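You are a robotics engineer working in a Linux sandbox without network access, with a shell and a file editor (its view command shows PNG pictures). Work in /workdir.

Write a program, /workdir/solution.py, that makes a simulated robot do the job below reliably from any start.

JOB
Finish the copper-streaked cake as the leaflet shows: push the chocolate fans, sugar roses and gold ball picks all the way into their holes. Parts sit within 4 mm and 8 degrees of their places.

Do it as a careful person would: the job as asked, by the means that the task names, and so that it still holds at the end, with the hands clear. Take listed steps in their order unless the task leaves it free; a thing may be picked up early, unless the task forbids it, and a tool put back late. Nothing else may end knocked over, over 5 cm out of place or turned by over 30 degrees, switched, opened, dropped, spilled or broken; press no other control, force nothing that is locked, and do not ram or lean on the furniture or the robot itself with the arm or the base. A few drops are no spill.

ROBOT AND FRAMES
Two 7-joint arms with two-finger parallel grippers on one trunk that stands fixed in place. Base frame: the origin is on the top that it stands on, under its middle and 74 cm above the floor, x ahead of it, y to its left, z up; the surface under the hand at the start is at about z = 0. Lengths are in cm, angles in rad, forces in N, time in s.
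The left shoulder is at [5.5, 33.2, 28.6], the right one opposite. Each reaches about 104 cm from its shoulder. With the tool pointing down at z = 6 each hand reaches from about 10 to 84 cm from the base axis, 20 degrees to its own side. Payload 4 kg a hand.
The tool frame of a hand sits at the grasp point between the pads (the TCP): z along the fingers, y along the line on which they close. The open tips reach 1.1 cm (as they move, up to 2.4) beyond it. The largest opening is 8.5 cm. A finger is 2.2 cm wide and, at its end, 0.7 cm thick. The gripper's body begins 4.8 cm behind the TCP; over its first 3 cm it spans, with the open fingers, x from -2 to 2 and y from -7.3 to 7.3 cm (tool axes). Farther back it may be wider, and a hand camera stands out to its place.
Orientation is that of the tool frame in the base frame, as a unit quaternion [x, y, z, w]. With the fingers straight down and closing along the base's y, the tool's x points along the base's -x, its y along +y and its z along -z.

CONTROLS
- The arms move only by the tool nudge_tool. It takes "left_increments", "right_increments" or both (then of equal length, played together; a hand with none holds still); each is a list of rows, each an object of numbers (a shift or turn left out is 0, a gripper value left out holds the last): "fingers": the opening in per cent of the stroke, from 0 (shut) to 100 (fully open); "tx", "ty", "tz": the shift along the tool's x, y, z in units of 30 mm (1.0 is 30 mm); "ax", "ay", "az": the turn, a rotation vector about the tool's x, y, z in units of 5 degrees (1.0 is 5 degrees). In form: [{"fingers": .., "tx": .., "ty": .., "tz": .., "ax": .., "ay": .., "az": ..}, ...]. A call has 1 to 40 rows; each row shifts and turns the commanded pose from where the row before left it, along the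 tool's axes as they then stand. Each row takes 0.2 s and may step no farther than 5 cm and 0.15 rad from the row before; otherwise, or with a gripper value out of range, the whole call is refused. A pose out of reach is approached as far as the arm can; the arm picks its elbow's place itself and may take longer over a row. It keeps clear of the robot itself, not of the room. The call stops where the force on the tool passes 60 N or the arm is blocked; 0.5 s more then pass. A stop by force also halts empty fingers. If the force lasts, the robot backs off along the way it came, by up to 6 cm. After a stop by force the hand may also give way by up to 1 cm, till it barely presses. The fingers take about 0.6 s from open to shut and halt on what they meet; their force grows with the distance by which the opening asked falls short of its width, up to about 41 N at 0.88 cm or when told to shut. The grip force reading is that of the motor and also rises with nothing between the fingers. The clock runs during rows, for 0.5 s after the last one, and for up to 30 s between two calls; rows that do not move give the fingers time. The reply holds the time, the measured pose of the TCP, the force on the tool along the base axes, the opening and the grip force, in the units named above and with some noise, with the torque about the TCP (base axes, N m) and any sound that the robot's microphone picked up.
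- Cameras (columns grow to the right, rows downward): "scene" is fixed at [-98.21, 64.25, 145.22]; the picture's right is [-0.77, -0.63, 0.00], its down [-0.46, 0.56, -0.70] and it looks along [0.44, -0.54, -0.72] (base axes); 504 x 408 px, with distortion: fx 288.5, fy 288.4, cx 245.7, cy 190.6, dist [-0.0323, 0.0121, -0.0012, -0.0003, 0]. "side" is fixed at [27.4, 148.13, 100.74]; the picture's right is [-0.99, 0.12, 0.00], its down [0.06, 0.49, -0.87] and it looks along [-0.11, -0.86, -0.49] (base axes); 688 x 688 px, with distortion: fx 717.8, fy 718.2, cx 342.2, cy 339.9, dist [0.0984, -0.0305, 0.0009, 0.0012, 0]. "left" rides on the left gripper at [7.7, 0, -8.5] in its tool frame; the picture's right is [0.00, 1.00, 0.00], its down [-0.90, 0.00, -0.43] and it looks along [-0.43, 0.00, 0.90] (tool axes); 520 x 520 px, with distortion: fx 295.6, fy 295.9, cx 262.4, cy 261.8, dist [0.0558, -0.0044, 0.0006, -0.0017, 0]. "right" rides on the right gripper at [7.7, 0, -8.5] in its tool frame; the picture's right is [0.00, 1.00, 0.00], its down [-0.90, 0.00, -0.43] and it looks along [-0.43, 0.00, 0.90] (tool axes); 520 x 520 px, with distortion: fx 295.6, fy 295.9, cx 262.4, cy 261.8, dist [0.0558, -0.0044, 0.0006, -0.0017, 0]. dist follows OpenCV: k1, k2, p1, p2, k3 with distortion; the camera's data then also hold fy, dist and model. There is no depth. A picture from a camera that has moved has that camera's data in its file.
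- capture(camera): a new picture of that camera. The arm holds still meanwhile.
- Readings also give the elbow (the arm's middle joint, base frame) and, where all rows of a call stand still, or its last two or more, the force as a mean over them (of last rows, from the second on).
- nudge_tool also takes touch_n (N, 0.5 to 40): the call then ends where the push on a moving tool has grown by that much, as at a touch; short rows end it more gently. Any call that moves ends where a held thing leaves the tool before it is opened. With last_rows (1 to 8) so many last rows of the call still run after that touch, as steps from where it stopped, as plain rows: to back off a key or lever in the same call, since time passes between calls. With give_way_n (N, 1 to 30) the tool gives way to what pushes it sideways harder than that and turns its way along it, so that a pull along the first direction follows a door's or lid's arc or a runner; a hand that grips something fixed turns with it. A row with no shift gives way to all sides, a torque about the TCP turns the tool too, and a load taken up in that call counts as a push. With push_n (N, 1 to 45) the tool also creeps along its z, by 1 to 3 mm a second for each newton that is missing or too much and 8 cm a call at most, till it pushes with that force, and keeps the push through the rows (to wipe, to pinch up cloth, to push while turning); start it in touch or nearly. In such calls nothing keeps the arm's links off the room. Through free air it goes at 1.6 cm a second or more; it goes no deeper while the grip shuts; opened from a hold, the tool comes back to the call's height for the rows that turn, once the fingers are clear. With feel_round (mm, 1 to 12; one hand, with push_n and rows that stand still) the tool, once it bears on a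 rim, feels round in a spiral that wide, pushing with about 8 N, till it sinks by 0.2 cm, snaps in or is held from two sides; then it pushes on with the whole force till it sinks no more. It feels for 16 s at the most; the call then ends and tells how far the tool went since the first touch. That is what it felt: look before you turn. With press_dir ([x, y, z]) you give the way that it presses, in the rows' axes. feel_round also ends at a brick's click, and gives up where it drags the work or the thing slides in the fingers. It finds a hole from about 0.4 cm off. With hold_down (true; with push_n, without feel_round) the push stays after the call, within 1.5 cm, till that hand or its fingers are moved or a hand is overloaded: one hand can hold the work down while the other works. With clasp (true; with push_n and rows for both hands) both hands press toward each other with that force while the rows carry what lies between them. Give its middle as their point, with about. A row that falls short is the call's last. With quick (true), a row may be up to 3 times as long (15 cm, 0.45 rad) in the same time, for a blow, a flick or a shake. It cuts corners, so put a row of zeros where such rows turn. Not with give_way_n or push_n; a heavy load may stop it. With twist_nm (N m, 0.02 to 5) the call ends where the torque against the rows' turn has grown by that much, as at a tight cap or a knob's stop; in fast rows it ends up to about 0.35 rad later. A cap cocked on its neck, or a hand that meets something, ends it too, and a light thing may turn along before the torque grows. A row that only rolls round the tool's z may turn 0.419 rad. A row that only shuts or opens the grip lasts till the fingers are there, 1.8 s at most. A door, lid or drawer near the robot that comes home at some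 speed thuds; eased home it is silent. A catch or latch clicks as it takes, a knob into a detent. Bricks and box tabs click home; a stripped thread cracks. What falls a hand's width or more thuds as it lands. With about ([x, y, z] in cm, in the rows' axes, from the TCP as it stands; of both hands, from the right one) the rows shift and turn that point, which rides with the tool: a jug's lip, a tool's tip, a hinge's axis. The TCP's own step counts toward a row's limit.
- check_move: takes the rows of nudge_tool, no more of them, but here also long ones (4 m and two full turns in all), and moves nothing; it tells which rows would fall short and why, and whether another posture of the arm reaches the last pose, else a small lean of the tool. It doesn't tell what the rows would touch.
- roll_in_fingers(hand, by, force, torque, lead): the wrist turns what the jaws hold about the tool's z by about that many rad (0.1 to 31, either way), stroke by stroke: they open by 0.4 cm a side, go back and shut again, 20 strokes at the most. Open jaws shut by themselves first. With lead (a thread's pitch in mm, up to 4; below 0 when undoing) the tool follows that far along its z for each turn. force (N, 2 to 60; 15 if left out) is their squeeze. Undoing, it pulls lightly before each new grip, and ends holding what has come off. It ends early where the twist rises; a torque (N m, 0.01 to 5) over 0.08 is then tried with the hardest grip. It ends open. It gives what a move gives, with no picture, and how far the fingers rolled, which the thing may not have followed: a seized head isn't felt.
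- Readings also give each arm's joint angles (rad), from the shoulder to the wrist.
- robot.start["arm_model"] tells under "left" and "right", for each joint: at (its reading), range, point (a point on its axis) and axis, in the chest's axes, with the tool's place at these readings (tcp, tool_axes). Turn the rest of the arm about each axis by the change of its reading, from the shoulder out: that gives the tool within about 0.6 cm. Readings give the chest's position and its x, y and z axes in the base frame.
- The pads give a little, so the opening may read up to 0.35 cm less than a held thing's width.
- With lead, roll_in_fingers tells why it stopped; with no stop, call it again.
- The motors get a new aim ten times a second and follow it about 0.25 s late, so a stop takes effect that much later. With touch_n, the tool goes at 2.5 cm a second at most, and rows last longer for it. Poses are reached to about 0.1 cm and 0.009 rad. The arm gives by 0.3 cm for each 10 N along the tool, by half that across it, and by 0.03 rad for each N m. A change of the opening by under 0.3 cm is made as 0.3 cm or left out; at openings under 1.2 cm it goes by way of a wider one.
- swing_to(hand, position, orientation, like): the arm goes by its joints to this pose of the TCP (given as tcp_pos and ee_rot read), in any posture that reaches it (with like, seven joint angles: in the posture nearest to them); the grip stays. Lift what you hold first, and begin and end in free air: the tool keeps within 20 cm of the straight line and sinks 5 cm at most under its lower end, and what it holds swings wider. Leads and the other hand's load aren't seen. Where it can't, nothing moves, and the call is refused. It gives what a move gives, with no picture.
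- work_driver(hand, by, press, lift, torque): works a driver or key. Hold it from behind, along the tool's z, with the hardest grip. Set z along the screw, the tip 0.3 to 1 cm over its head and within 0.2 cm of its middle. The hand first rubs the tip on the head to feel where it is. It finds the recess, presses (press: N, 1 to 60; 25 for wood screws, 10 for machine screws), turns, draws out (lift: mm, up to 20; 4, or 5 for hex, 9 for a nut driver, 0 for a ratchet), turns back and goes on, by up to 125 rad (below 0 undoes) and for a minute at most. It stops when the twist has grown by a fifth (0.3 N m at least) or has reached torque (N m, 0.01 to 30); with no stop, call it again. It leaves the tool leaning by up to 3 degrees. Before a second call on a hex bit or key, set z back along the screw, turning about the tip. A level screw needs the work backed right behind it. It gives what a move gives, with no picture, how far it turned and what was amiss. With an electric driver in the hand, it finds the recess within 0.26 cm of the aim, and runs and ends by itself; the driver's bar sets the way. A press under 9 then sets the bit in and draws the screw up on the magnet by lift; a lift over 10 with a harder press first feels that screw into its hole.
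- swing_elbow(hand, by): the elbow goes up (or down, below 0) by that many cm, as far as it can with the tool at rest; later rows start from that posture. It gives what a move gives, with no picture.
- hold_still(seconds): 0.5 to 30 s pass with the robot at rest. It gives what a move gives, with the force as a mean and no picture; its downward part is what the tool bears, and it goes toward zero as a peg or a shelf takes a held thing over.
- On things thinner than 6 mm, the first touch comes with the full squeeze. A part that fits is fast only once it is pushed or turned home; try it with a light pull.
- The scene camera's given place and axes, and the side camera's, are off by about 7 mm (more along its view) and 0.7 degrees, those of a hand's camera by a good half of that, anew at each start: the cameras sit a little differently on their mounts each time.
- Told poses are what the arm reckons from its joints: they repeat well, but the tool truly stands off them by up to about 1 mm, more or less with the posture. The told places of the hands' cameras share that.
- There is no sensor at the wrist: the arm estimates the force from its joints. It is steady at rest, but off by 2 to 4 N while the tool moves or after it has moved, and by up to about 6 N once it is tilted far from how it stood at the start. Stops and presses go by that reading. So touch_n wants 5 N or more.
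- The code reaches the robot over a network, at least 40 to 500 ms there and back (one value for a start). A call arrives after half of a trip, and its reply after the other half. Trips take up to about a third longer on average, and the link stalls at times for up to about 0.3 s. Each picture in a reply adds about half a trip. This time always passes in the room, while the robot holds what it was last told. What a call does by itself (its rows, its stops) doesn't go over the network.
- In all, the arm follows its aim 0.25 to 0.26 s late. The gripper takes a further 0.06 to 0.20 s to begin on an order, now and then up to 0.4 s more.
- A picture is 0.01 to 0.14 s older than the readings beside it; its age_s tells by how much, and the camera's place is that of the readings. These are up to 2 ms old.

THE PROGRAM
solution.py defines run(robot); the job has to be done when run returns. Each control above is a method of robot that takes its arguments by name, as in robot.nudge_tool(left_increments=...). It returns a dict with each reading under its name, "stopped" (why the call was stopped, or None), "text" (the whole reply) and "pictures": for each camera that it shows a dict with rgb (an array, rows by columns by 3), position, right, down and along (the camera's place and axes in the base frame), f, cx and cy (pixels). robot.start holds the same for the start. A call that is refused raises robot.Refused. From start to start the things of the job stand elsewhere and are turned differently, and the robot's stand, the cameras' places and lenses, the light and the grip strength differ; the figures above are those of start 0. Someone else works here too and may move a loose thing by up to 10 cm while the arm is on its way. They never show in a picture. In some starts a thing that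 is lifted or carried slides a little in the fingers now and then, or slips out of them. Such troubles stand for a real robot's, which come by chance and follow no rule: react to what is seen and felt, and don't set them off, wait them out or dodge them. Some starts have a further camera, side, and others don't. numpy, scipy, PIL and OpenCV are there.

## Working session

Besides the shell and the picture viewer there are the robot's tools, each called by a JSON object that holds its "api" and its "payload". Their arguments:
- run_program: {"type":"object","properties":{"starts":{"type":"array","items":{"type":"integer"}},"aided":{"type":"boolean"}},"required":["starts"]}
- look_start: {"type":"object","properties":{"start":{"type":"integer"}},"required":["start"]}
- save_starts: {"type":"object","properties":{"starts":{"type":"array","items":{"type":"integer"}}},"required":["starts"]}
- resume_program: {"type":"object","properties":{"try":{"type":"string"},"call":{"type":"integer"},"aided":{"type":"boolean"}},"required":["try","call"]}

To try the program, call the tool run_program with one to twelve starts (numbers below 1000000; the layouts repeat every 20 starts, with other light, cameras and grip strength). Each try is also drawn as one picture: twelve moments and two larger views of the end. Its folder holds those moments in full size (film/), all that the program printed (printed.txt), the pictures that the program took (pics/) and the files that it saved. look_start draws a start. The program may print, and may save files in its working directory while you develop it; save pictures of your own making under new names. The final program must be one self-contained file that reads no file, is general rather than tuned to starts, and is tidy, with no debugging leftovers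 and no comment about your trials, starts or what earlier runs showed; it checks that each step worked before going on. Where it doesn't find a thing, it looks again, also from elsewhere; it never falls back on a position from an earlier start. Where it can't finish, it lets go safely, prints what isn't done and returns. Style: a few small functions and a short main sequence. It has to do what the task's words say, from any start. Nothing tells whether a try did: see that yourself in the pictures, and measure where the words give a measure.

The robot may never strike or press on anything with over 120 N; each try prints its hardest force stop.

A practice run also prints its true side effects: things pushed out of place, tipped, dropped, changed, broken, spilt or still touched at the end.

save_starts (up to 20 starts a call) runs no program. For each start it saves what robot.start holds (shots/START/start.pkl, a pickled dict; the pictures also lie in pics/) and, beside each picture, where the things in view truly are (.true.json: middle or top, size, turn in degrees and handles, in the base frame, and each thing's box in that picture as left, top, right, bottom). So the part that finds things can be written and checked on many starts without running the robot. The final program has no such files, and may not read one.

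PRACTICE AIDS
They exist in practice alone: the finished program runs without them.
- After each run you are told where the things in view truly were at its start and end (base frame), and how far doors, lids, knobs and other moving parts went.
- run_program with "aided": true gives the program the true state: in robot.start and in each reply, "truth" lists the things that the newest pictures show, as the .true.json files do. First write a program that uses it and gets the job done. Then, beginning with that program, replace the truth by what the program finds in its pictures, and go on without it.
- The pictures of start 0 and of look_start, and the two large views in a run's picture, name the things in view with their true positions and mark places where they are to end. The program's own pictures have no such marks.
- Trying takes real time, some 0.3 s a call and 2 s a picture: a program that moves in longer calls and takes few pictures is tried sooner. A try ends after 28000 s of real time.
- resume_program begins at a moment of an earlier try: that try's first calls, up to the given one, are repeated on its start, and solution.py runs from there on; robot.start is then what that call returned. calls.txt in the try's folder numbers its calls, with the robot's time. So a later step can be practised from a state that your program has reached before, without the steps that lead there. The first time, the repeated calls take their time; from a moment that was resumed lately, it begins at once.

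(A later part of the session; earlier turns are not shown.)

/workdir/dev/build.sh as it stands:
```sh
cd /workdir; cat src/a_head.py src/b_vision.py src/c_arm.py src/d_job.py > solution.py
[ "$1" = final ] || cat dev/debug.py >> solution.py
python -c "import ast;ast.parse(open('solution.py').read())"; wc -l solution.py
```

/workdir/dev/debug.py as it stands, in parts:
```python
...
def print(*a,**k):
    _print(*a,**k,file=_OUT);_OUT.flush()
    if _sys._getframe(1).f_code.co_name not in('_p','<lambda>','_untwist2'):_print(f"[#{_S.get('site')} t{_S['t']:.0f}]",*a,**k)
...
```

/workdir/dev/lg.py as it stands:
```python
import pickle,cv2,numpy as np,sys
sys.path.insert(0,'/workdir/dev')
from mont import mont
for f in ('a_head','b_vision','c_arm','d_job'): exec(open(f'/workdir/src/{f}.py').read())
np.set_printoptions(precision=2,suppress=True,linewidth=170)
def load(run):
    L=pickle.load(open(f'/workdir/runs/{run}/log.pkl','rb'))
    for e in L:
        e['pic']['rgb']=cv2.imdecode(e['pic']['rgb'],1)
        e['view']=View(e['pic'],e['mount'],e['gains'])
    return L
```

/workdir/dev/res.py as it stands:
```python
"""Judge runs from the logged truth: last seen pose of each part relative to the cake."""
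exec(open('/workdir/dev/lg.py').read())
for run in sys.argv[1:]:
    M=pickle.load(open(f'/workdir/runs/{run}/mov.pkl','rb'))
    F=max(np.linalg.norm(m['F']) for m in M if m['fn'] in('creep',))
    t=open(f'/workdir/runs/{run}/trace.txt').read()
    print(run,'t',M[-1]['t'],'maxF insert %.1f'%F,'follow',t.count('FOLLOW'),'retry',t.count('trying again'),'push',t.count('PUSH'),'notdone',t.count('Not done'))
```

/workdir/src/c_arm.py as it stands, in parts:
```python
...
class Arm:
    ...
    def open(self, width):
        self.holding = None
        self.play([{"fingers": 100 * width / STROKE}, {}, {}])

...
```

{"api": "run_program", "payload": {"starts": [413,418,1003,71036,903153,903159]}}

```text
start 413: the program ran to its end; ended at 710 s after 522 calls; force stops 0; side effects: none; picture: runs/037_start413/film.png
truly, at the start (base frame, cm): copper-streaked cake middle [29.2, 30.0, 10.4], turned -90.0 degrees; copper chocolate fan middle [24.1, 7.0, 5.3], turned -90.0 degrees; copper chocolate fan middle [24.1, -2.0, 5.3], turned -90.0 degrees; large gold ball pick middle [23.9, 65.1, 4.3], turned -90.0 degrees; large gold ball pick middle [24.0, 58.1, 4.3], turned -90.0 degrees; white sugar rose middle [18.4, 9.5, 3.9], turned -90.0 degrees; pink sugar rose middle [18.6, 2.6, 3.9], turned -90.0 degrees; pink sugar rose middle [18.6, -4.4, 3.9], turned -90.0 degrees; small gold ball pick middle [23.9, 51.0, 3.7], turned -90.0 degrees; small gold ball pick middle [18.5, 49.1, 3.7], turned -90.0 degrees; small gold ball pick middle [18.5, 54.9, 3.7], turned -90.0 degrees; small gold ball pick middle [18.5, 60.7, 3.7], turned -90.0 degrees; small gold ball pick middle [18.5, 66.5, 3.7], turned -90.0 degrees; cake topper leaflet middle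 [60.8, -1.6, 13.3], turned -90.0 degrees; low turntable platter middle [29.2, 30.0, 3.7], turned to -0.0 degrees (shut 0.0, open 360.0); cake topper board middle [31.7, 30.0, 1.7], turned -90.0 degrees
truly, at the end (base frame, cm): copper-streaked cake middle [29.1, 30.1, 10.4], turned -90.0 degrees; copper chocolate fan middle [34.9, 26.7, 17.8], turned -118.0 degrees; copper chocolate fan middle [34.9, 33.4, 17.8], turned -63.0 degrees; large gold ball pick middle [30.3, 36.9, 16.8], turned -93.0 degrees; large gold ball pick middle [30.4, 27.8, 16.8], turned -93.0 degrees; white sugar rose middle [30.1, 32.4, 16.4], turned -96.0 degrees; pink sugar rose middle [29.8, 23.1, 16.4], turned -95.0 degrees; pink sugar rose middle [25.3, 35.9, 16.4], turned -84.0 degrees; small gold ball pick middle [21.7, 32.6, 16.2], turned -96.0 degrees; small gold ball pick middle [20.1, 26.0, 12.2], turned -64.0 degrees; small gold ball pick middle [19.9, 33.7, 9.8], turned -110.0 degrees; small gold ball pick middle [25.1, 24.6, 16.2], turned -93.0 degrees; small gold ball pick middle [25.3, 30.9, 16.2], turned -100.0 degrees; low turntable platter middle [29.2, 30.0, 3.7], turned to -0.0 degrees (shut 0.0, open 360.0); cake topper board middle [31.7, 30.0, 1.7], turned -90.0 degrees; cake topper leaflet middle [60.8, -1.6, 13.3], turned -90.0 degrees
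truly, parts that move: low turntable platter turns from 0 (shut) to 360 (open) degrees: -0 at the start, -76.6 to 7.2 on the way, -0 at the end

start 418: the program ran to its end; ended at 731 s after 526 calls; force stops 0; side effects: none; picture: runs/037_start418/film.png
truly, at the start (base frame, cm): copper-streaked cake middle [29.2, 30.0, 10.4], turned -90.0 degrees; copper chocolate fan middle [24.1, 7.0, 5.3], turned -90.0 degrees; copper chocolate fan middle [24.1, -2.0, 5.3], turned -90.0 degrees; large gold ball pick middle [23.9, 65.1, 4.3], turned -90.0 degrees; large gold ball pick middle [24.0, 58.1, 4.3], turned -90.0 degrees; white sugar rose middle [18.4, 9.5, 3.9], turned -90.0 degrees; pink sugar rose middle [18.6, 2.6, 3.9], turned -90.0 degrees; pink sugar rose middle [18.6, -4.4, 3.9], turned -90.0 degrees; small gold ball pick middle [23.9, 51.0, 3.7], turned -90.0 degrees; small gold ball pick middle [18.5, 49.1, 3.7], turned -90.0 degrees; small gold ball pick middle [18.5, 54.9, 3.7], turned -90.0 degrees; small gold ball pick middle [18.5, 60.7, 3.7], turned -90.0 degrees; small gold ball pick middle [18.5, 66.5, 3.7], turned -90.0 degrees; cake topper leaflet middle [59.4, -3.6, 13.3], turned -90.0 degrees; low turntable platter middle [29.2, 30.0, 3.7], turned to -0.0 degrees (shut 0.0, open 360.0); cake topper board middle [31.7, 30.0, 1.7], turned -90.0 degrees
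truly, at the end (base frame, cm): copper-streaked cake middle [29.3, 30.0, 10.4], turned -89.0 degrees; copper chocolate fan middle [35.2, 26.8, 17.8], turned -117.0 degrees; copper chocolate fan middle [35.0, 33.4, 17.8], turned -61.0 degrees; large gold ball pick middle [30.4, 36.8, 16.8], turned -89.0 degrees; large gold ball pick middle [30.5, 27.7, 16.8], turned -89.0 degrees; white sugar rose middle [30.3, 32.3, 16.4], turned -91.0 degrees; pink sugar rose middle [30.0, 23.1, 16.4], turned -90.0 degrees; pink sugar rose middle [25.5, 35.7, 16.4], turned -89.0 degrees; small gold ball pick middle [21.9, 32.4, 16.2], turned -92.0 degrees; small gold ball pick middle [20.3, 25.8, 12.2], turned -64.0 degrees; small gold ball pick middle [20.1, 33.5, 9.8], turned -107.0 degrees; small gold ball pick middle [25.4, 24.5, 16.2], turned -89.0 degrees; small gold ball pick middle [25.5, 30.7, 16.2], turned -89.0 degrees; low turntable platter middle [29.2, 30.0, 3.7], turned to 0.9 degrees (shut 0.0, open 360.0); cake topper board middle [31.7, 30.0, 1.7], turned -90.0 degrees; cake topper leaflet middle [59.4, -3.6, 13.3], turned -90.0 degrees
truly, parts that move: low turntable platter turns from 0 (shut) to 360 (open) degrees: -0 at the start, -77.4 to 2.4 on the way, 0.9 at the end

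start 1003: the program ran to its end; ended at 860 s after 542 calls; force stops 0; side effects: none; picture: runs/037_start1003/film.png
truly, at the start (base frame, cm): copper-streaked cake middle [29.2, 30.0, 10.4], turned -90.0 degrees; copper chocolate fan middle [24.1, 7.0, 5.3], turned -90.0 degrees; copper chocolate fan middle [24.1, -2.0, 5.3], turned -90.0 degrees; large gold ball pick middle [23.9, 65.1, 4.3], turned -90.0 degrees; large gold ball pick middle [24.0, 58.1, 4.3], turned -90.0 degrees; white sugar rose middle [18.4, 9.5, 3.9], turned -90.0 degrees; pink sugar rose middle [18.6, 2.6, 3.9], turned -90.0 degrees; pink sugar rose middle [18.6, -4.4, 3.9], turned -90.0 degrees; small gold ball pick middle [23.9, 51.0, 3.7], turned -90.0 degrees; small gold ball pick middle [18.5, 49.1, 3.7], turned -90.0 degrees; small gold ball pick middle [18.5, 54.9, 3.7], turned -90.0 degrees; small gold ball pick middle [18.5, 60.7, 3.7], turned -90.0 degrees; small gold ball pick middle [18.5, 66.5, 3.7], turned -90.0 degrees; cake topper leaflet middle [60.0, -2.8, 13.3], turned -90.0 degrees; low turntable platter middle [29.2, 30.0, 3.7], turned to -0.0 degrees (shut 0.0, open 360.0); cake topper board middle [31.7, 30.0, 1.7], turned -90.0 degrees
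truly, at the end (base frame, cm): copper-streaked cake middle [29.2, 30.0, 10.4], turned -90.0 degrees; copper chocolate fan middle [35.0, 26.6, 17.8], turned -119.0 degrees; copper chocolate fan middle [35.0, 33.3, 17.8], turned -62.0 degrees; large gold ball pick middle [30.5, 36.8, 16.8], turned -90.0 degrees; large gold ball pick middle [30.4, 27.7, 16.8], turned -93.0 degrees; white sugar rose middle [30.3, 32.3, 16.4], turned -88.0 degrees; pink sugar rose middle [29.8, 23.1, 16.4], turned -91.0 degrees; pink sugar rose middle [25.4, 35.8, 16.4], turned -83.0 degrees; small gold ball pick middle [21.8, 32.7, 16.2], turned -94.0 degrees; small gold ball pick middle [20.1, 26.0, 12.2], turned -65.0 degrees; small gold ball pick middle [20.1, 33.8, 9.8], turned -112.0 degrees; small gold ball pick middle [25.2, 24.7, 16.2], turned -93.0 degrees; small gold ball pick middle [25.4, 30.9, 16.2], turned -92.0 degrees; low turntable platter middle [29.2, 30.0, 3.7], turned to -0.5 degrees (shut 0.0, open 360.0); cake topper board middle [31.7, 30.0, 1.7], turned -90.0 degrees; cake topper leaflet middle [60.0, -2.8, 13.3], turned -90.0 degrees
truly, parts that move: low turntable platter turns from 0 (shut) to 360 (open) degrees: -0 at the start, -77.5 to 2.3 on the way, -0.5 at the end
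[#0 t108] chocolate fan: the part has slid in the fingers; trying again
[#1 t179] chocolate fan: the part has slid in the fingers; trying again

start 71036: the program ran to its end; ended at 772 s after 539 calls; force stops 0; side effects: none; picture: runs/037_start71036/film.png
truly, at the start (base frame, cm): copper-streaked cake middle [29.2, 30.0, 10.4], turned -90.0 degrees; copper chocolate fan middle [24.1, 7.0, 5.3], turned -90.0 degrees; copper chocolate fan middle [24.1, -2.0, 5.3], turned -90.0 degrees; large gold ball pick middle [23.9, 65.1, 4.3], turned -90.0 degrees; large gold ball pick middle [24.0, 58.1, 4.3], turned -90.0 degrees; white sugar rose middle [18.4, 9.5, 3.9], turned -90.0 degrees; pink sugar rose middle [18.6, 2.6, 3.9], turned -90.0 degrees; pink sugar rose middle [18.6, -4.4, 3.9], turned -90.0 degrees; small gold ball pick middle [23.9, 51.0, 3.7], turned -90.0 degrees; small gold ball pick middle [18.5, 49.1, 3.7], turned -90.0 degrees; small gold ball pick middle [18.5, 54.9, 3.7], turned -90.0 degrees; small gold ball pick middle [18.5, 60.7, 3.7], turned -90.0 degrees; small gold ball pick middle [18.5, 66.5, 3.7], turned -90.0 degrees; cake topper leaflet middle [61.2, -4.7, 13.3], turned -90.0 degrees; low turntable platter middle [29.2, 30.0, 3.7], turned to -0.0 degrees (shut 0.0, open 360.0); cake topper board middle [31.7, 30.0, 1.7], turned -90.0 degrees
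truly, at the end (base frame, cm): copper-streaked cake middle [29.2, 30.0, 10.4], turned -90.0 degrees; copper chocolate fan middle [34.9, 26.7, 17.8], turned -118.0 degrees; copper chocolate fan middle [34.9, 33.3, 17.8], turned -62.0 degrees; large gold ball pick middle [30.4, 36.9, 16.8], turned -90.0 degrees; large gold ball pick middle [30.4, 27.7, 16.8], turned -90.0 degrees; white sugar rose middle [30.2, 32.3, 16.4], turned -86.0 degrees; pink sugar rose middle [29.8, 23.1, 16.4], turned -83.0 degrees; pink sugar rose middle [25.4, 35.8, 16.4], turned -90.0 degrees; small gold ball pick middle [21.8, 32.5, 16.2], turned -94.0 degrees; small gold ball pick middle [20.0, 25.9, 12.2], turned -64.0 degrees; small gold ball pick middle [19.9, 33.7, 9.8], turned -111.0 degrees; small gold ball pick middle [25.2, 24.6, 16.2], turned -91.0 degrees; small gold ball pick middle [25.3, 30.8, 16.2], turned -105.0 degrees; low turntable platter middle [29.2, 30.0, 3.7], turned to 0.3 degrees (shut 0.0, open 360.0); cake topper board middle [31.7, 30.0, 1.7], turned -90.0 degrees; cake topper leaflet middle [61.2, -4.7, 13.3], turned -90.0 degrees
truly, parts that move: low turntable platter turns from 0 (shut) to 360 (open) degrees: -0 at the start, -79.6 to 3.4 on the way, 0.3 at the end
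[#6 t389] pink rose: the stem meets resistance; trying again

start 903153: the program ran to its end; ended at 743 s after 524 calls; force stops 0; side effects: none; picture: runs/037_start903153/film.png
truly, at the start (base frame, cm): copper-streaked cake middle [29.2, 30.0, 10.4], turned -90.0 degrees; copper chocolate fan middle [24.1, 7.0, 5.3], turned -90.0 degrees; copper chocolate fan middle [24.1, -2.0, 5.3], turned -90.0 degrees; large gold ball pick middle [23.9, 65.1, 4.3], turned -90.0 degrees; large gold ball pick middle [24.0, 58.1, 4.3], turned -90.0 degrees; white sugar rose middle [18.4, 9.5, 3.9], turned -90.0 degrees; pink sugar rose middle [18.6, 2.6, 3.9], turned -90.0 degrees; pink sugar rose middle [18.6, -4.4, 3.9], turned -90.0 degrees; small gold ball pick middle [23.9, 51.0, 3.7], turned -90.0 degrees; small gold ball pick middle [18.5, 49.1, 3.7], turned -90.0 degrees; small gold ball pick middle [18.5, 54.9, 3.7], turned -90.0 degrees; small gold ball pick middle [18.5, 60.7, 3.7], turned -90.0 degrees; small gold ball pick middle [18.5, 66.5, 3.7], turned -90.0 degrees; cake topper leaflet middle [60.8, -1.6, 13.3], turned -90.0 degrees; low turntable platter middle [29.2, 30.0, 3.7], turned to -0.0 degrees (shut 0.0, open 360.0); cake topper board middle [31.7, 30.0, 1.7], turned -90.0 degrees
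truly, at the end (base frame, cm): copper-streaked cake middle [29.2, 30.0, 10.4], turned -91.0 degrees; copper chocolate fan middle [35.0, 26.5, 17.8], turned -119.0 degrees; copper chocolate fan middle [35.1, 33.2, 17.8], turned -63.0 degrees; large gold ball pick middle [30.6, 36.8, 16.8], turned -92.0 degrees; large gold ball pick middle [30.4, 27.7, 16.8], turned -91.0 degrees; white sugar rose middle [30.3, 32.3, 16.4], turned -89.0 degrees; pink sugar rose middle [29.7, 23.0, 16.4], turned -90.0 degrees; pink sugar rose middle [25.5, 35.9, 16.4], turned -89.0 degrees; small gold ball pick middle [21.9, 32.7, 16.2], turned -91.0 degrees; small gold ball pick middle [20.1, 26.1, 12.2], turned -65.0 degrees; small gold ball pick middle [20.1, 33.9, 9.8], turned -112.0 degrees; small gold ball pick middle [25.2, 24.7, 16.2], turned -89.0 degrees; small gold ball pick middle [25.5, 30.9, 16.2], turned -91.0 degrees; low turntable platter middle [29.2, 30.0, 3.7], turned to -0.9 degrees (shut 0.0, open 360.0); cake topper board middle [31.7, 30.0, 1.7], turned -90.0 degrees; cake topper leaflet middle [60.8, -1.6, 13.3], turned -90.0 degrees
truly, parts that move: low turntable platter turns from 0 (shut) to 360 (open) degrees: -0 at the start, -77.5 to 0.3 on the way, -0.9 at the end

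start 903159: the program ran to its end; ended at 762 s after 528 calls; force stops 0; side effects: none; picture: runs/037_start903159/film.png
truly, at the start (base frame, cm): copper-streaked cake middle [29.2, 30.0, 10.4], turned -90.0 degrees; copper chocolate fan middle [24.1, 7.0, 5.3], turned -90.0 degrees; copper chocolate fan middle [24.1, -2.0, 5.3], turned -90.0 degrees; large gold ball pick middle [23.9, 65.1, 4.3], turned -90.0 degrees; large gold ball pick middle [24.0, 58.1, 4.3], turned -90.0 degrees; white sugar rose middle [18.4, 9.5, 3.9], turned -90.0 degrees; pink sugar rose middle [18.6, 2.6, 3.9], turned -90.0 degrees; small gold ball pick middle [23.9, 51.0, 3.7], turned -90.0 degrees; small gold ball pick middle [18.5, 49.1, 3.7], turned -90.0 degrees; small gold ball pick middle [18.5, 54.9, 3.7], turned -90.0 degrees; small gold ball pick middle [18.5, 60.7, 3.7], turned -90.0 degrees; small gold ball pick middle [18.5, 66.5, 3.7], turned -90.0 degrees; cake topper leaflet middle [60.9, -4.3, 13.3], turned -89.0 degrees; low turntable platter middle [29.2, 30.0, 3.7], turned to -0.0 degrees (shut 0.0, open 360.0); cake topper board middle [31.7, 30.0, 1.7], turned -90.0 degrees
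truly, at the end (base frame, cm): copper-streaked cake middle [29.2, 30.0, 10.4], turned -90.0 degrees; copper chocolate fan middle [35.0, 26.7, 17.8], turned -118.0 degrees; copper chocolate fan middle [35.0, 33.3, 17.8], turned -62.0 degrees; large gold ball pick middle [30.4, 36.8, 16.8], turned -90.0 degrees; large gold ball pick middle [30.5, 27.7, 16.8], turned -88.0 degrees; white sugar rose middle [30.2, 32.3, 16.4], turned -88.0 degrees; pink sugar rose middle [29.9, 23.1, 16.4], turned -87.0 degrees; pink sugar rose middle [25.4, 35.8, 16.4], turned -87.0 degrees; small gold ball pick middle [21.8, 32.6, 16.2], turned -88.0 degrees; small gold ball pick middle [20.2, 25.9, 12.2], turned -64.0 degrees; small gold ball pick middle [20.0, 33.7, 9.8], turned -110.0 degrees; small gold ball pick middle [25.2, 24.6, 16.2], turned -87.0 degrees; small gold ball pick middle [25.4, 30.8, 16.2], turned -87.0 degrees; low turntable platter middle [29.2, 30.0, 3.7], turned to 0.0 degrees (shut 0.0, open 360.0); cake topper board middle [31.7, 30.0, 1.7], turned -90.0 degrees; cake topper leaflet middle [60.9, -4.3, 13.3], turned -89.0 degrees
truly, parts that move: low turntable platter turns from 0 (shut) to 360 (open) degrees: -0 at the start, -78.3 to -0 on the way, 0 at the end
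```

```bash
cd /workdir && python dev/res.py $(cd runs; ls -d 026_* 037_* | grep -v -e 026_start413 -e 026_start418); grep -A1 '^#6' runs/037_start71036/trace.txt | cut -c1-700; grep -h '^#[4-6]' runs/037_start71036/trace.txt runs/037_start413/trace.txt | cut -c1-250; grep '^#1[01]' runs/026_start416/trace.txt | cut -c1-600
```

```text
026_start412 t 858.9 maxF insert 3.9 follow 1 retry 0 push 2 notdone 0
026_start414 t 805.5 maxF insert 6.6 follow 1 retry 2 push 2 notdone 0
026_start415 t 636.1 maxF insert 9.6 follow 0 retry 0 push 2 notdone 0
026_start416 t 751.6 maxF insert 5.8 follow 0 retry 2 push 2 notdone 0
026_start417 t 819.9 maxF insert 7.9 follow 1 retry 3 push 2 notdone 0
026_start419 t 881.5 maxF insert 6.4 follow 0 retry 0 push 2 notdone 0
026_start426 t 767.8 maxF insert 8.0 follow 2 retry 2 push 2 notdone 0
026_start429 t 645.4 maxF insert 9.1 follow 0 retry 0 push 2 notdone 0
037_start1003 t 859.6 maxF insert 6.0 follow 1 retry 2 push 2 notdone 0
037_start413 t 709.7 maxF insert 7.0 follow 0 retry 0 push 2 notdone 0
037_start418 t 731.2 maxF insert 8.2 follow 0 retry 0 push 2 notdone 0
037_start71036 t 771.6 maxF insert 6.3 follow 0 retry 1 push 2 notdone 0
037_start903153 t 743.0 maxF insert 8.0 follow 1 retry 0 push 2 notdone 0
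037_start903159 t 761.7 maxF insert 7.5 follow 1 retry 0 push 2 notdone 0
#6 t353 | tip [-0.62 -0.31  0.11] tilt [ 3.4 -1.5] N 18.2 hole [-0.1  -0.02  0.  ] yaw -1.5 <0.2> <0.0> 0.3 0.6 2.4 <0.0> 3.1 pink rose: the stem meets resistance; trying again
| tip [-0.66 -0.35  0.12] tilt [ 3.8 -1.8] N 17.8 hole [-0.11 -0.02  0.  ] yaw -0.4 <0.2> <0.0> 1.8 1.8 2.3 <0.0> 1.7 <0.1> 0.3 0.0 -0.1 0.3 2.8 <0.1> off 0.30 
#4 t260 | tip [-0.5  -0.24  0.1 ] tilt [2.5 0.7] N 18.7 hole [ 0.05 -0.08 -0.  ] yaw 1.3 <0.2> <0.0> 1.9 2.2 2.6 <0.0> 1.7 <0.1> 1.9 2.3 1.3 1.7 3.8 <0.0> off 0.44 
#5 t305 | tip [-0.5   0.05  0.03] tilt [-1.3 -1.1] N 18.0 hole [ 0.06  0.01 -0.  ] yaw -1.7 <0.0> <0.0> 1.7 1.4 2.0 <0.0> 2.5 <0.0> 2.7 1.0 3.8 5.5 4.5 <0.1> off 0.37 
#6 t353 | tip [-0.62 -0.31  0.11] tilt [ 3.4 -1.5] N 18.2 hole [-0.1  -0.02  0.  ] yaw -1.5 <0.2> <0.0> 0.3 0.6 2.4 <0.0> 3.1 pink rose: the stem meets resistance; trying again
#4 t249 | tip [-0.13  0.15 -0.09] tilt [-0.7  1.3] N 11.2 hole [-0.08  0.1   0.  ] yaw 1.6 <0.0> <0.0> 1.2 1.8 2.2 <0.0> 1.2 <0.1> 0.3 0.5 0.7 0.7 1.9 <0.0> off 0.34 
#5 t293 | tip [-0.28  0.14 -0.16] tilt [-0.8 -1.2] N 10.8 hole [-0.13  0.06  0.  ] yaw 5.2 <0.0> <0.0> 0.2 1.8 3.3 <0.3> 1.2 <1.0> 3.3 3.9 6.3 <0.2> off 0.22 
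#6 t336 | tip [-0.32  0.05 -0.14] tilt [-0.3 -2. ] N 11.6 hole [ 0.06  0.12 -0.  ] yaw 4.2 <0.1> <0.0> 0.7 0.9 1.0 <0.0> 0.8 <0.1> 1.6 2.2 2.2 1.1 3.0 <0.0> off 0.35 
#10 t565 | tip [-0.07  0.25 -0.05] tilt [-2.5 -0.7] N 5.3 UNTWIST [-0.07  0.87 -0.96  1.71  0.24  0.79 -0.76] -> [-1.4   0.04 -0.31  1.87  0.01  1.24  1.08] 12.4 None hole [-0.02 -0.1   0.03] yaw -77.5 <0.1> <0.1> <0.1> 0.7 0.2 0.1 <0.0> 0.3 <0.0> 0.3 0.1 0.3 -0.4 0.5 <0.2> off 0.09 0.9 -0.2 0.1 -0.5 -0.0 -0.2 -0.9 -0.6 -1.1 -0.9 -0.8 PUSH True off 0.10 
#11 t649 | tip [-0.11  0.31 -0.08] tilt [-3.5 -0.2] N 5.4 UNTWIST [-0.08  0.87 -0.98  1.72  0.27  0.79 -0.79] -> [-1.22  0.02 -0.13  1.88  0.    1.24  1.1 ] 12.6 None hole [ 0.11 -0.15 -0.04] yaw -78.1 <0.3> <0.3> <0.2> 2.3 2.1 2.7 <0.1> 3.1 <0.1> 3.3 3.8 2.7 2.7 4.0 <0.2> off 0.12 2.3 2.3 1.9 2.3 2.6 2.4 1.9 1.4 1.2 1.1 0.9 PUSH True off 0.11 
```

```bash
cd /workdir && grep -l -e "left the tool" -e "not in the fingers" runs/*/trace.txt runs/*/printed.txt | cut -d/ -f2 | sort -u; for f in $(grep -l -e "left the tool" runs/*/trace.txt runs/*/printed.txt); do echo "== $f"; grep -B2 -m1 "left the tool" $f | grep -v ^stock | cut -c1-420; done; ls -d runs/* | wc -l
```

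```text
009_start7
012_start9
014_start12
023_start207
024_start309
== runs/023_start207/trace.txt
cal [-0.1  -0.76  0.45 -0.45 -0.   -0.18] [29.14 29.98 16.47] 0.05 [0.97 1.   1.05]
#0 t70   !! 86.5 pick ['stopped in row 6 (left hand): the held thing left the tool; the commanded pose is now the measured one']
== runs/024_start309/trace.txt
#0 t64 | tip [ 0.11 -0.04  0.02] tilt [-0.1  0.7] N 21.8 hole [-0.   -0.03 -0.  ] yaw 0.2 <0.1> <0.1> 1.6 0.9 1.3 0.4 <0.0> 1.0 0.9 0.3 1.6 1.6 <0.0> off 0.04 
#1 t115 | tip [ 0.13 -0.12  1.1 ] tilt [ 0.3 -0.6] N 22.0 REGRIP   !! 153.3 travel ['stopped in row 4 (left hand): the held thing left the tool; the commanded pose is now the measured one']
== runs/009_start7/printed.txt
  !! 14.8 ['head pan, tilt: [0.55, 1.066]']
  !! 16.4 ['head pan, tilt: [0.55, 1.066]']
0 fan (0.4, 18.9) 16.4 [-0.   0.   3.7] 0 0.4 18.9 |   !! 18.0 ['head pan, tilt: [0.55, 1.066]', 'stopped in row 4 (left hand): the held thing left the tool; the commanded pose is now the measured one']
== runs/023_start207/printed.txt
[#0 t86]   !! 86.5 pick ['stopped in row 6 (left hand): the held thing left the tool; the commanded pose is now the measured one']
== runs/024_start309/printed.txt
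[#1 t153]   !! 153.3 travel ['stopped in row 4 (left hand): the held thing left the tool; the commanded pose is now the measured one']
95
```

```bash
cd /workdir && for r in 012_start9 014_start12; do echo == $r; grep -h -B1 -m2 "not in the fingers" runs/$r/*.txt | grep -v ^stock | cut -c1-500; done; echo; grep -v ^stock runs/023_start207/trace.txt | cut -c1-300 | head -14; python - <<'EOF'
import pickle,numpy as np
np.set_printoptions(precision=2,suppress=True,linewidth=170)
for r,a,b in (('023_start207',78,92),('024_start309',138,156)):
    M=pickle.load(open(f'/workdir/runs/{r}/mov.pkl','rb'))
    print(r)
    for m in M:
        if a<m['t']<b: print(m['t'],m['fn'],m['p'],m['F'],m['w'],m['g'])
EOF
```

```text
== 012_start9
[#10 t827] small ball pick: the stem does not go in
[#10 t852] small ball pick: the part is not in the fingers
[#10 t863] small ball pick: the part is not in the fingers
--
small ball pick: the part is not in the fingers
small ball pick: the part is not in the fingers
== 014_start12
[#10 t870] small ball pick: the stem does not go in
[#10 t895] small ball pick: the part is not in the fingers
[#10 t906] small ball pick: the part is not in the fingers
--
small ball pick: the part is not in the fingers
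small ball pick: the part is not in the fingers

cake [28.41 29.85 16.5 ] -0.3
station [0.02 0.01 0.  ] [1.05 1.   1.03]
cal [-0.1  -0.76  0.45 -0.45 -0.   -0.18] [29.14 29.98 16.47] 0.05 [0.97 1.   1.05]
#0 t70   !! 86.5 pick ['stopped in row 6 (left hand): the held thing left the tool; the commanded pose is now the measured one']
chocolate fan: the part is not in the fingers
| tip [ 0.06 -0.04  0.01] tilt [0.6 0.5] N 22.8 REGRIP | tip [ 0.06 -0.01 -2.76] tilt [0.1 0.6] N 23.0 hole [ 0.01 -0.03  0.  ] yaw 0.2 <0.1> <0.0> -0.2 1.2 1.2 -0.4 <0.0> 1.0 -1.3 -0.5 0.8 1.1 <0.0> off 0.08 [34.9, 33.4, 17.8] 0 
#1 t168 | tip [ 0.02 -0.02 -0.08] tilt [0.6 0.2] N 23.0 REGRIP | tip [-0.01 -0.01 -1.61] tilt [0.3 0.3] N 23.1 hole [ 0.   -0.02  0.  ] yaw 0.9 <0.3> <0.0> 0.9 0.2 0.4 0.4 <0.0> -0.1 0.6 -0.6 -0.4 -0.5 <0.0> off 0.18 [35.1, 26.7, 17.8] 1 
#2 t250 
023_start207
79.9 pick [23.86 -1.87 12.  ] [-0.1 -1.6  1.4] 1.79 0.1
81.3 pick [23.93 -2.11 10.6 ] [ 0.5 -0.8  1.2] 1.79 0.0
83.2 grasp [23.97 -2.06 10.58] [ 2.4 -1.   0.9] 0.39 23.7
84.4 pick [23.97 -2.06 10.58] [ 2.6 -0.9  0.7] 0.39 22.9
86.5 pick [23.86 -2.05 13.49] [-0.5  0.7 -0.4] 0.0 22.0
88.5 pick [23.85 -2.07 13.49] [-0.3  0.7 -0.5] 1.79 0.1
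91.6 travel [23.92 -2.07 15.03] [-0.5 -0.3  0.9] 1.79 0.0
024_start309
140.3 measure [38.31 -1.55 13.97] [-0.7 -0.3 -0.1] 0.4 22.0
142.9 regrip [39.09  8.91 10.67] [-0.2 -0.4  0.1] 0.4 22.5
146.5 regrip [39.08  8.97  8.54] [-1.3  0.7  2.2] 0.4 21.9
147.9 regrip [39.08  8.97  8.53] [-0.9  0.5  1.5] 1.0 0.1
149.3 regrip [39.07  8.94  7.4 ] [0.1 1.2 1.3] 1.0 0.0
150.9 grasp [39.09  8.94  7.4 ] [0.  1.3 1.4] 0.4 22.3
151.8 regrip [39.09  8.94  7.4 ] [0.  1.3 1.3] 0.4 21.3
153.3 travel [38.99  8.94 21.43] [-0.4  0.9 -1.4] 0.0 20.9
```

```bash
cd /workdir && sh dev/build.sh final && awk 'length>100' solution.py | wc -l; grep -n -i -e "open(" -e pickle -e truth -e "start " -e trial -e debug solution.py | grep -v -e "left.open" -e "self.open" -e "def open"; python -m pyflakes solution.py 2>&1 | head; cp solution.py /tmp/final_v7.py; md5sum solution.py
```

```text
1070 solution.py
0
122:    return axis * np.degrees(np.arctan2(sine, start @ end)) / max(sine, 1e-9)
python3.13: No module named pyflakes
45f96577280bab2ba496b6bbd3418bb0  solution.py
```

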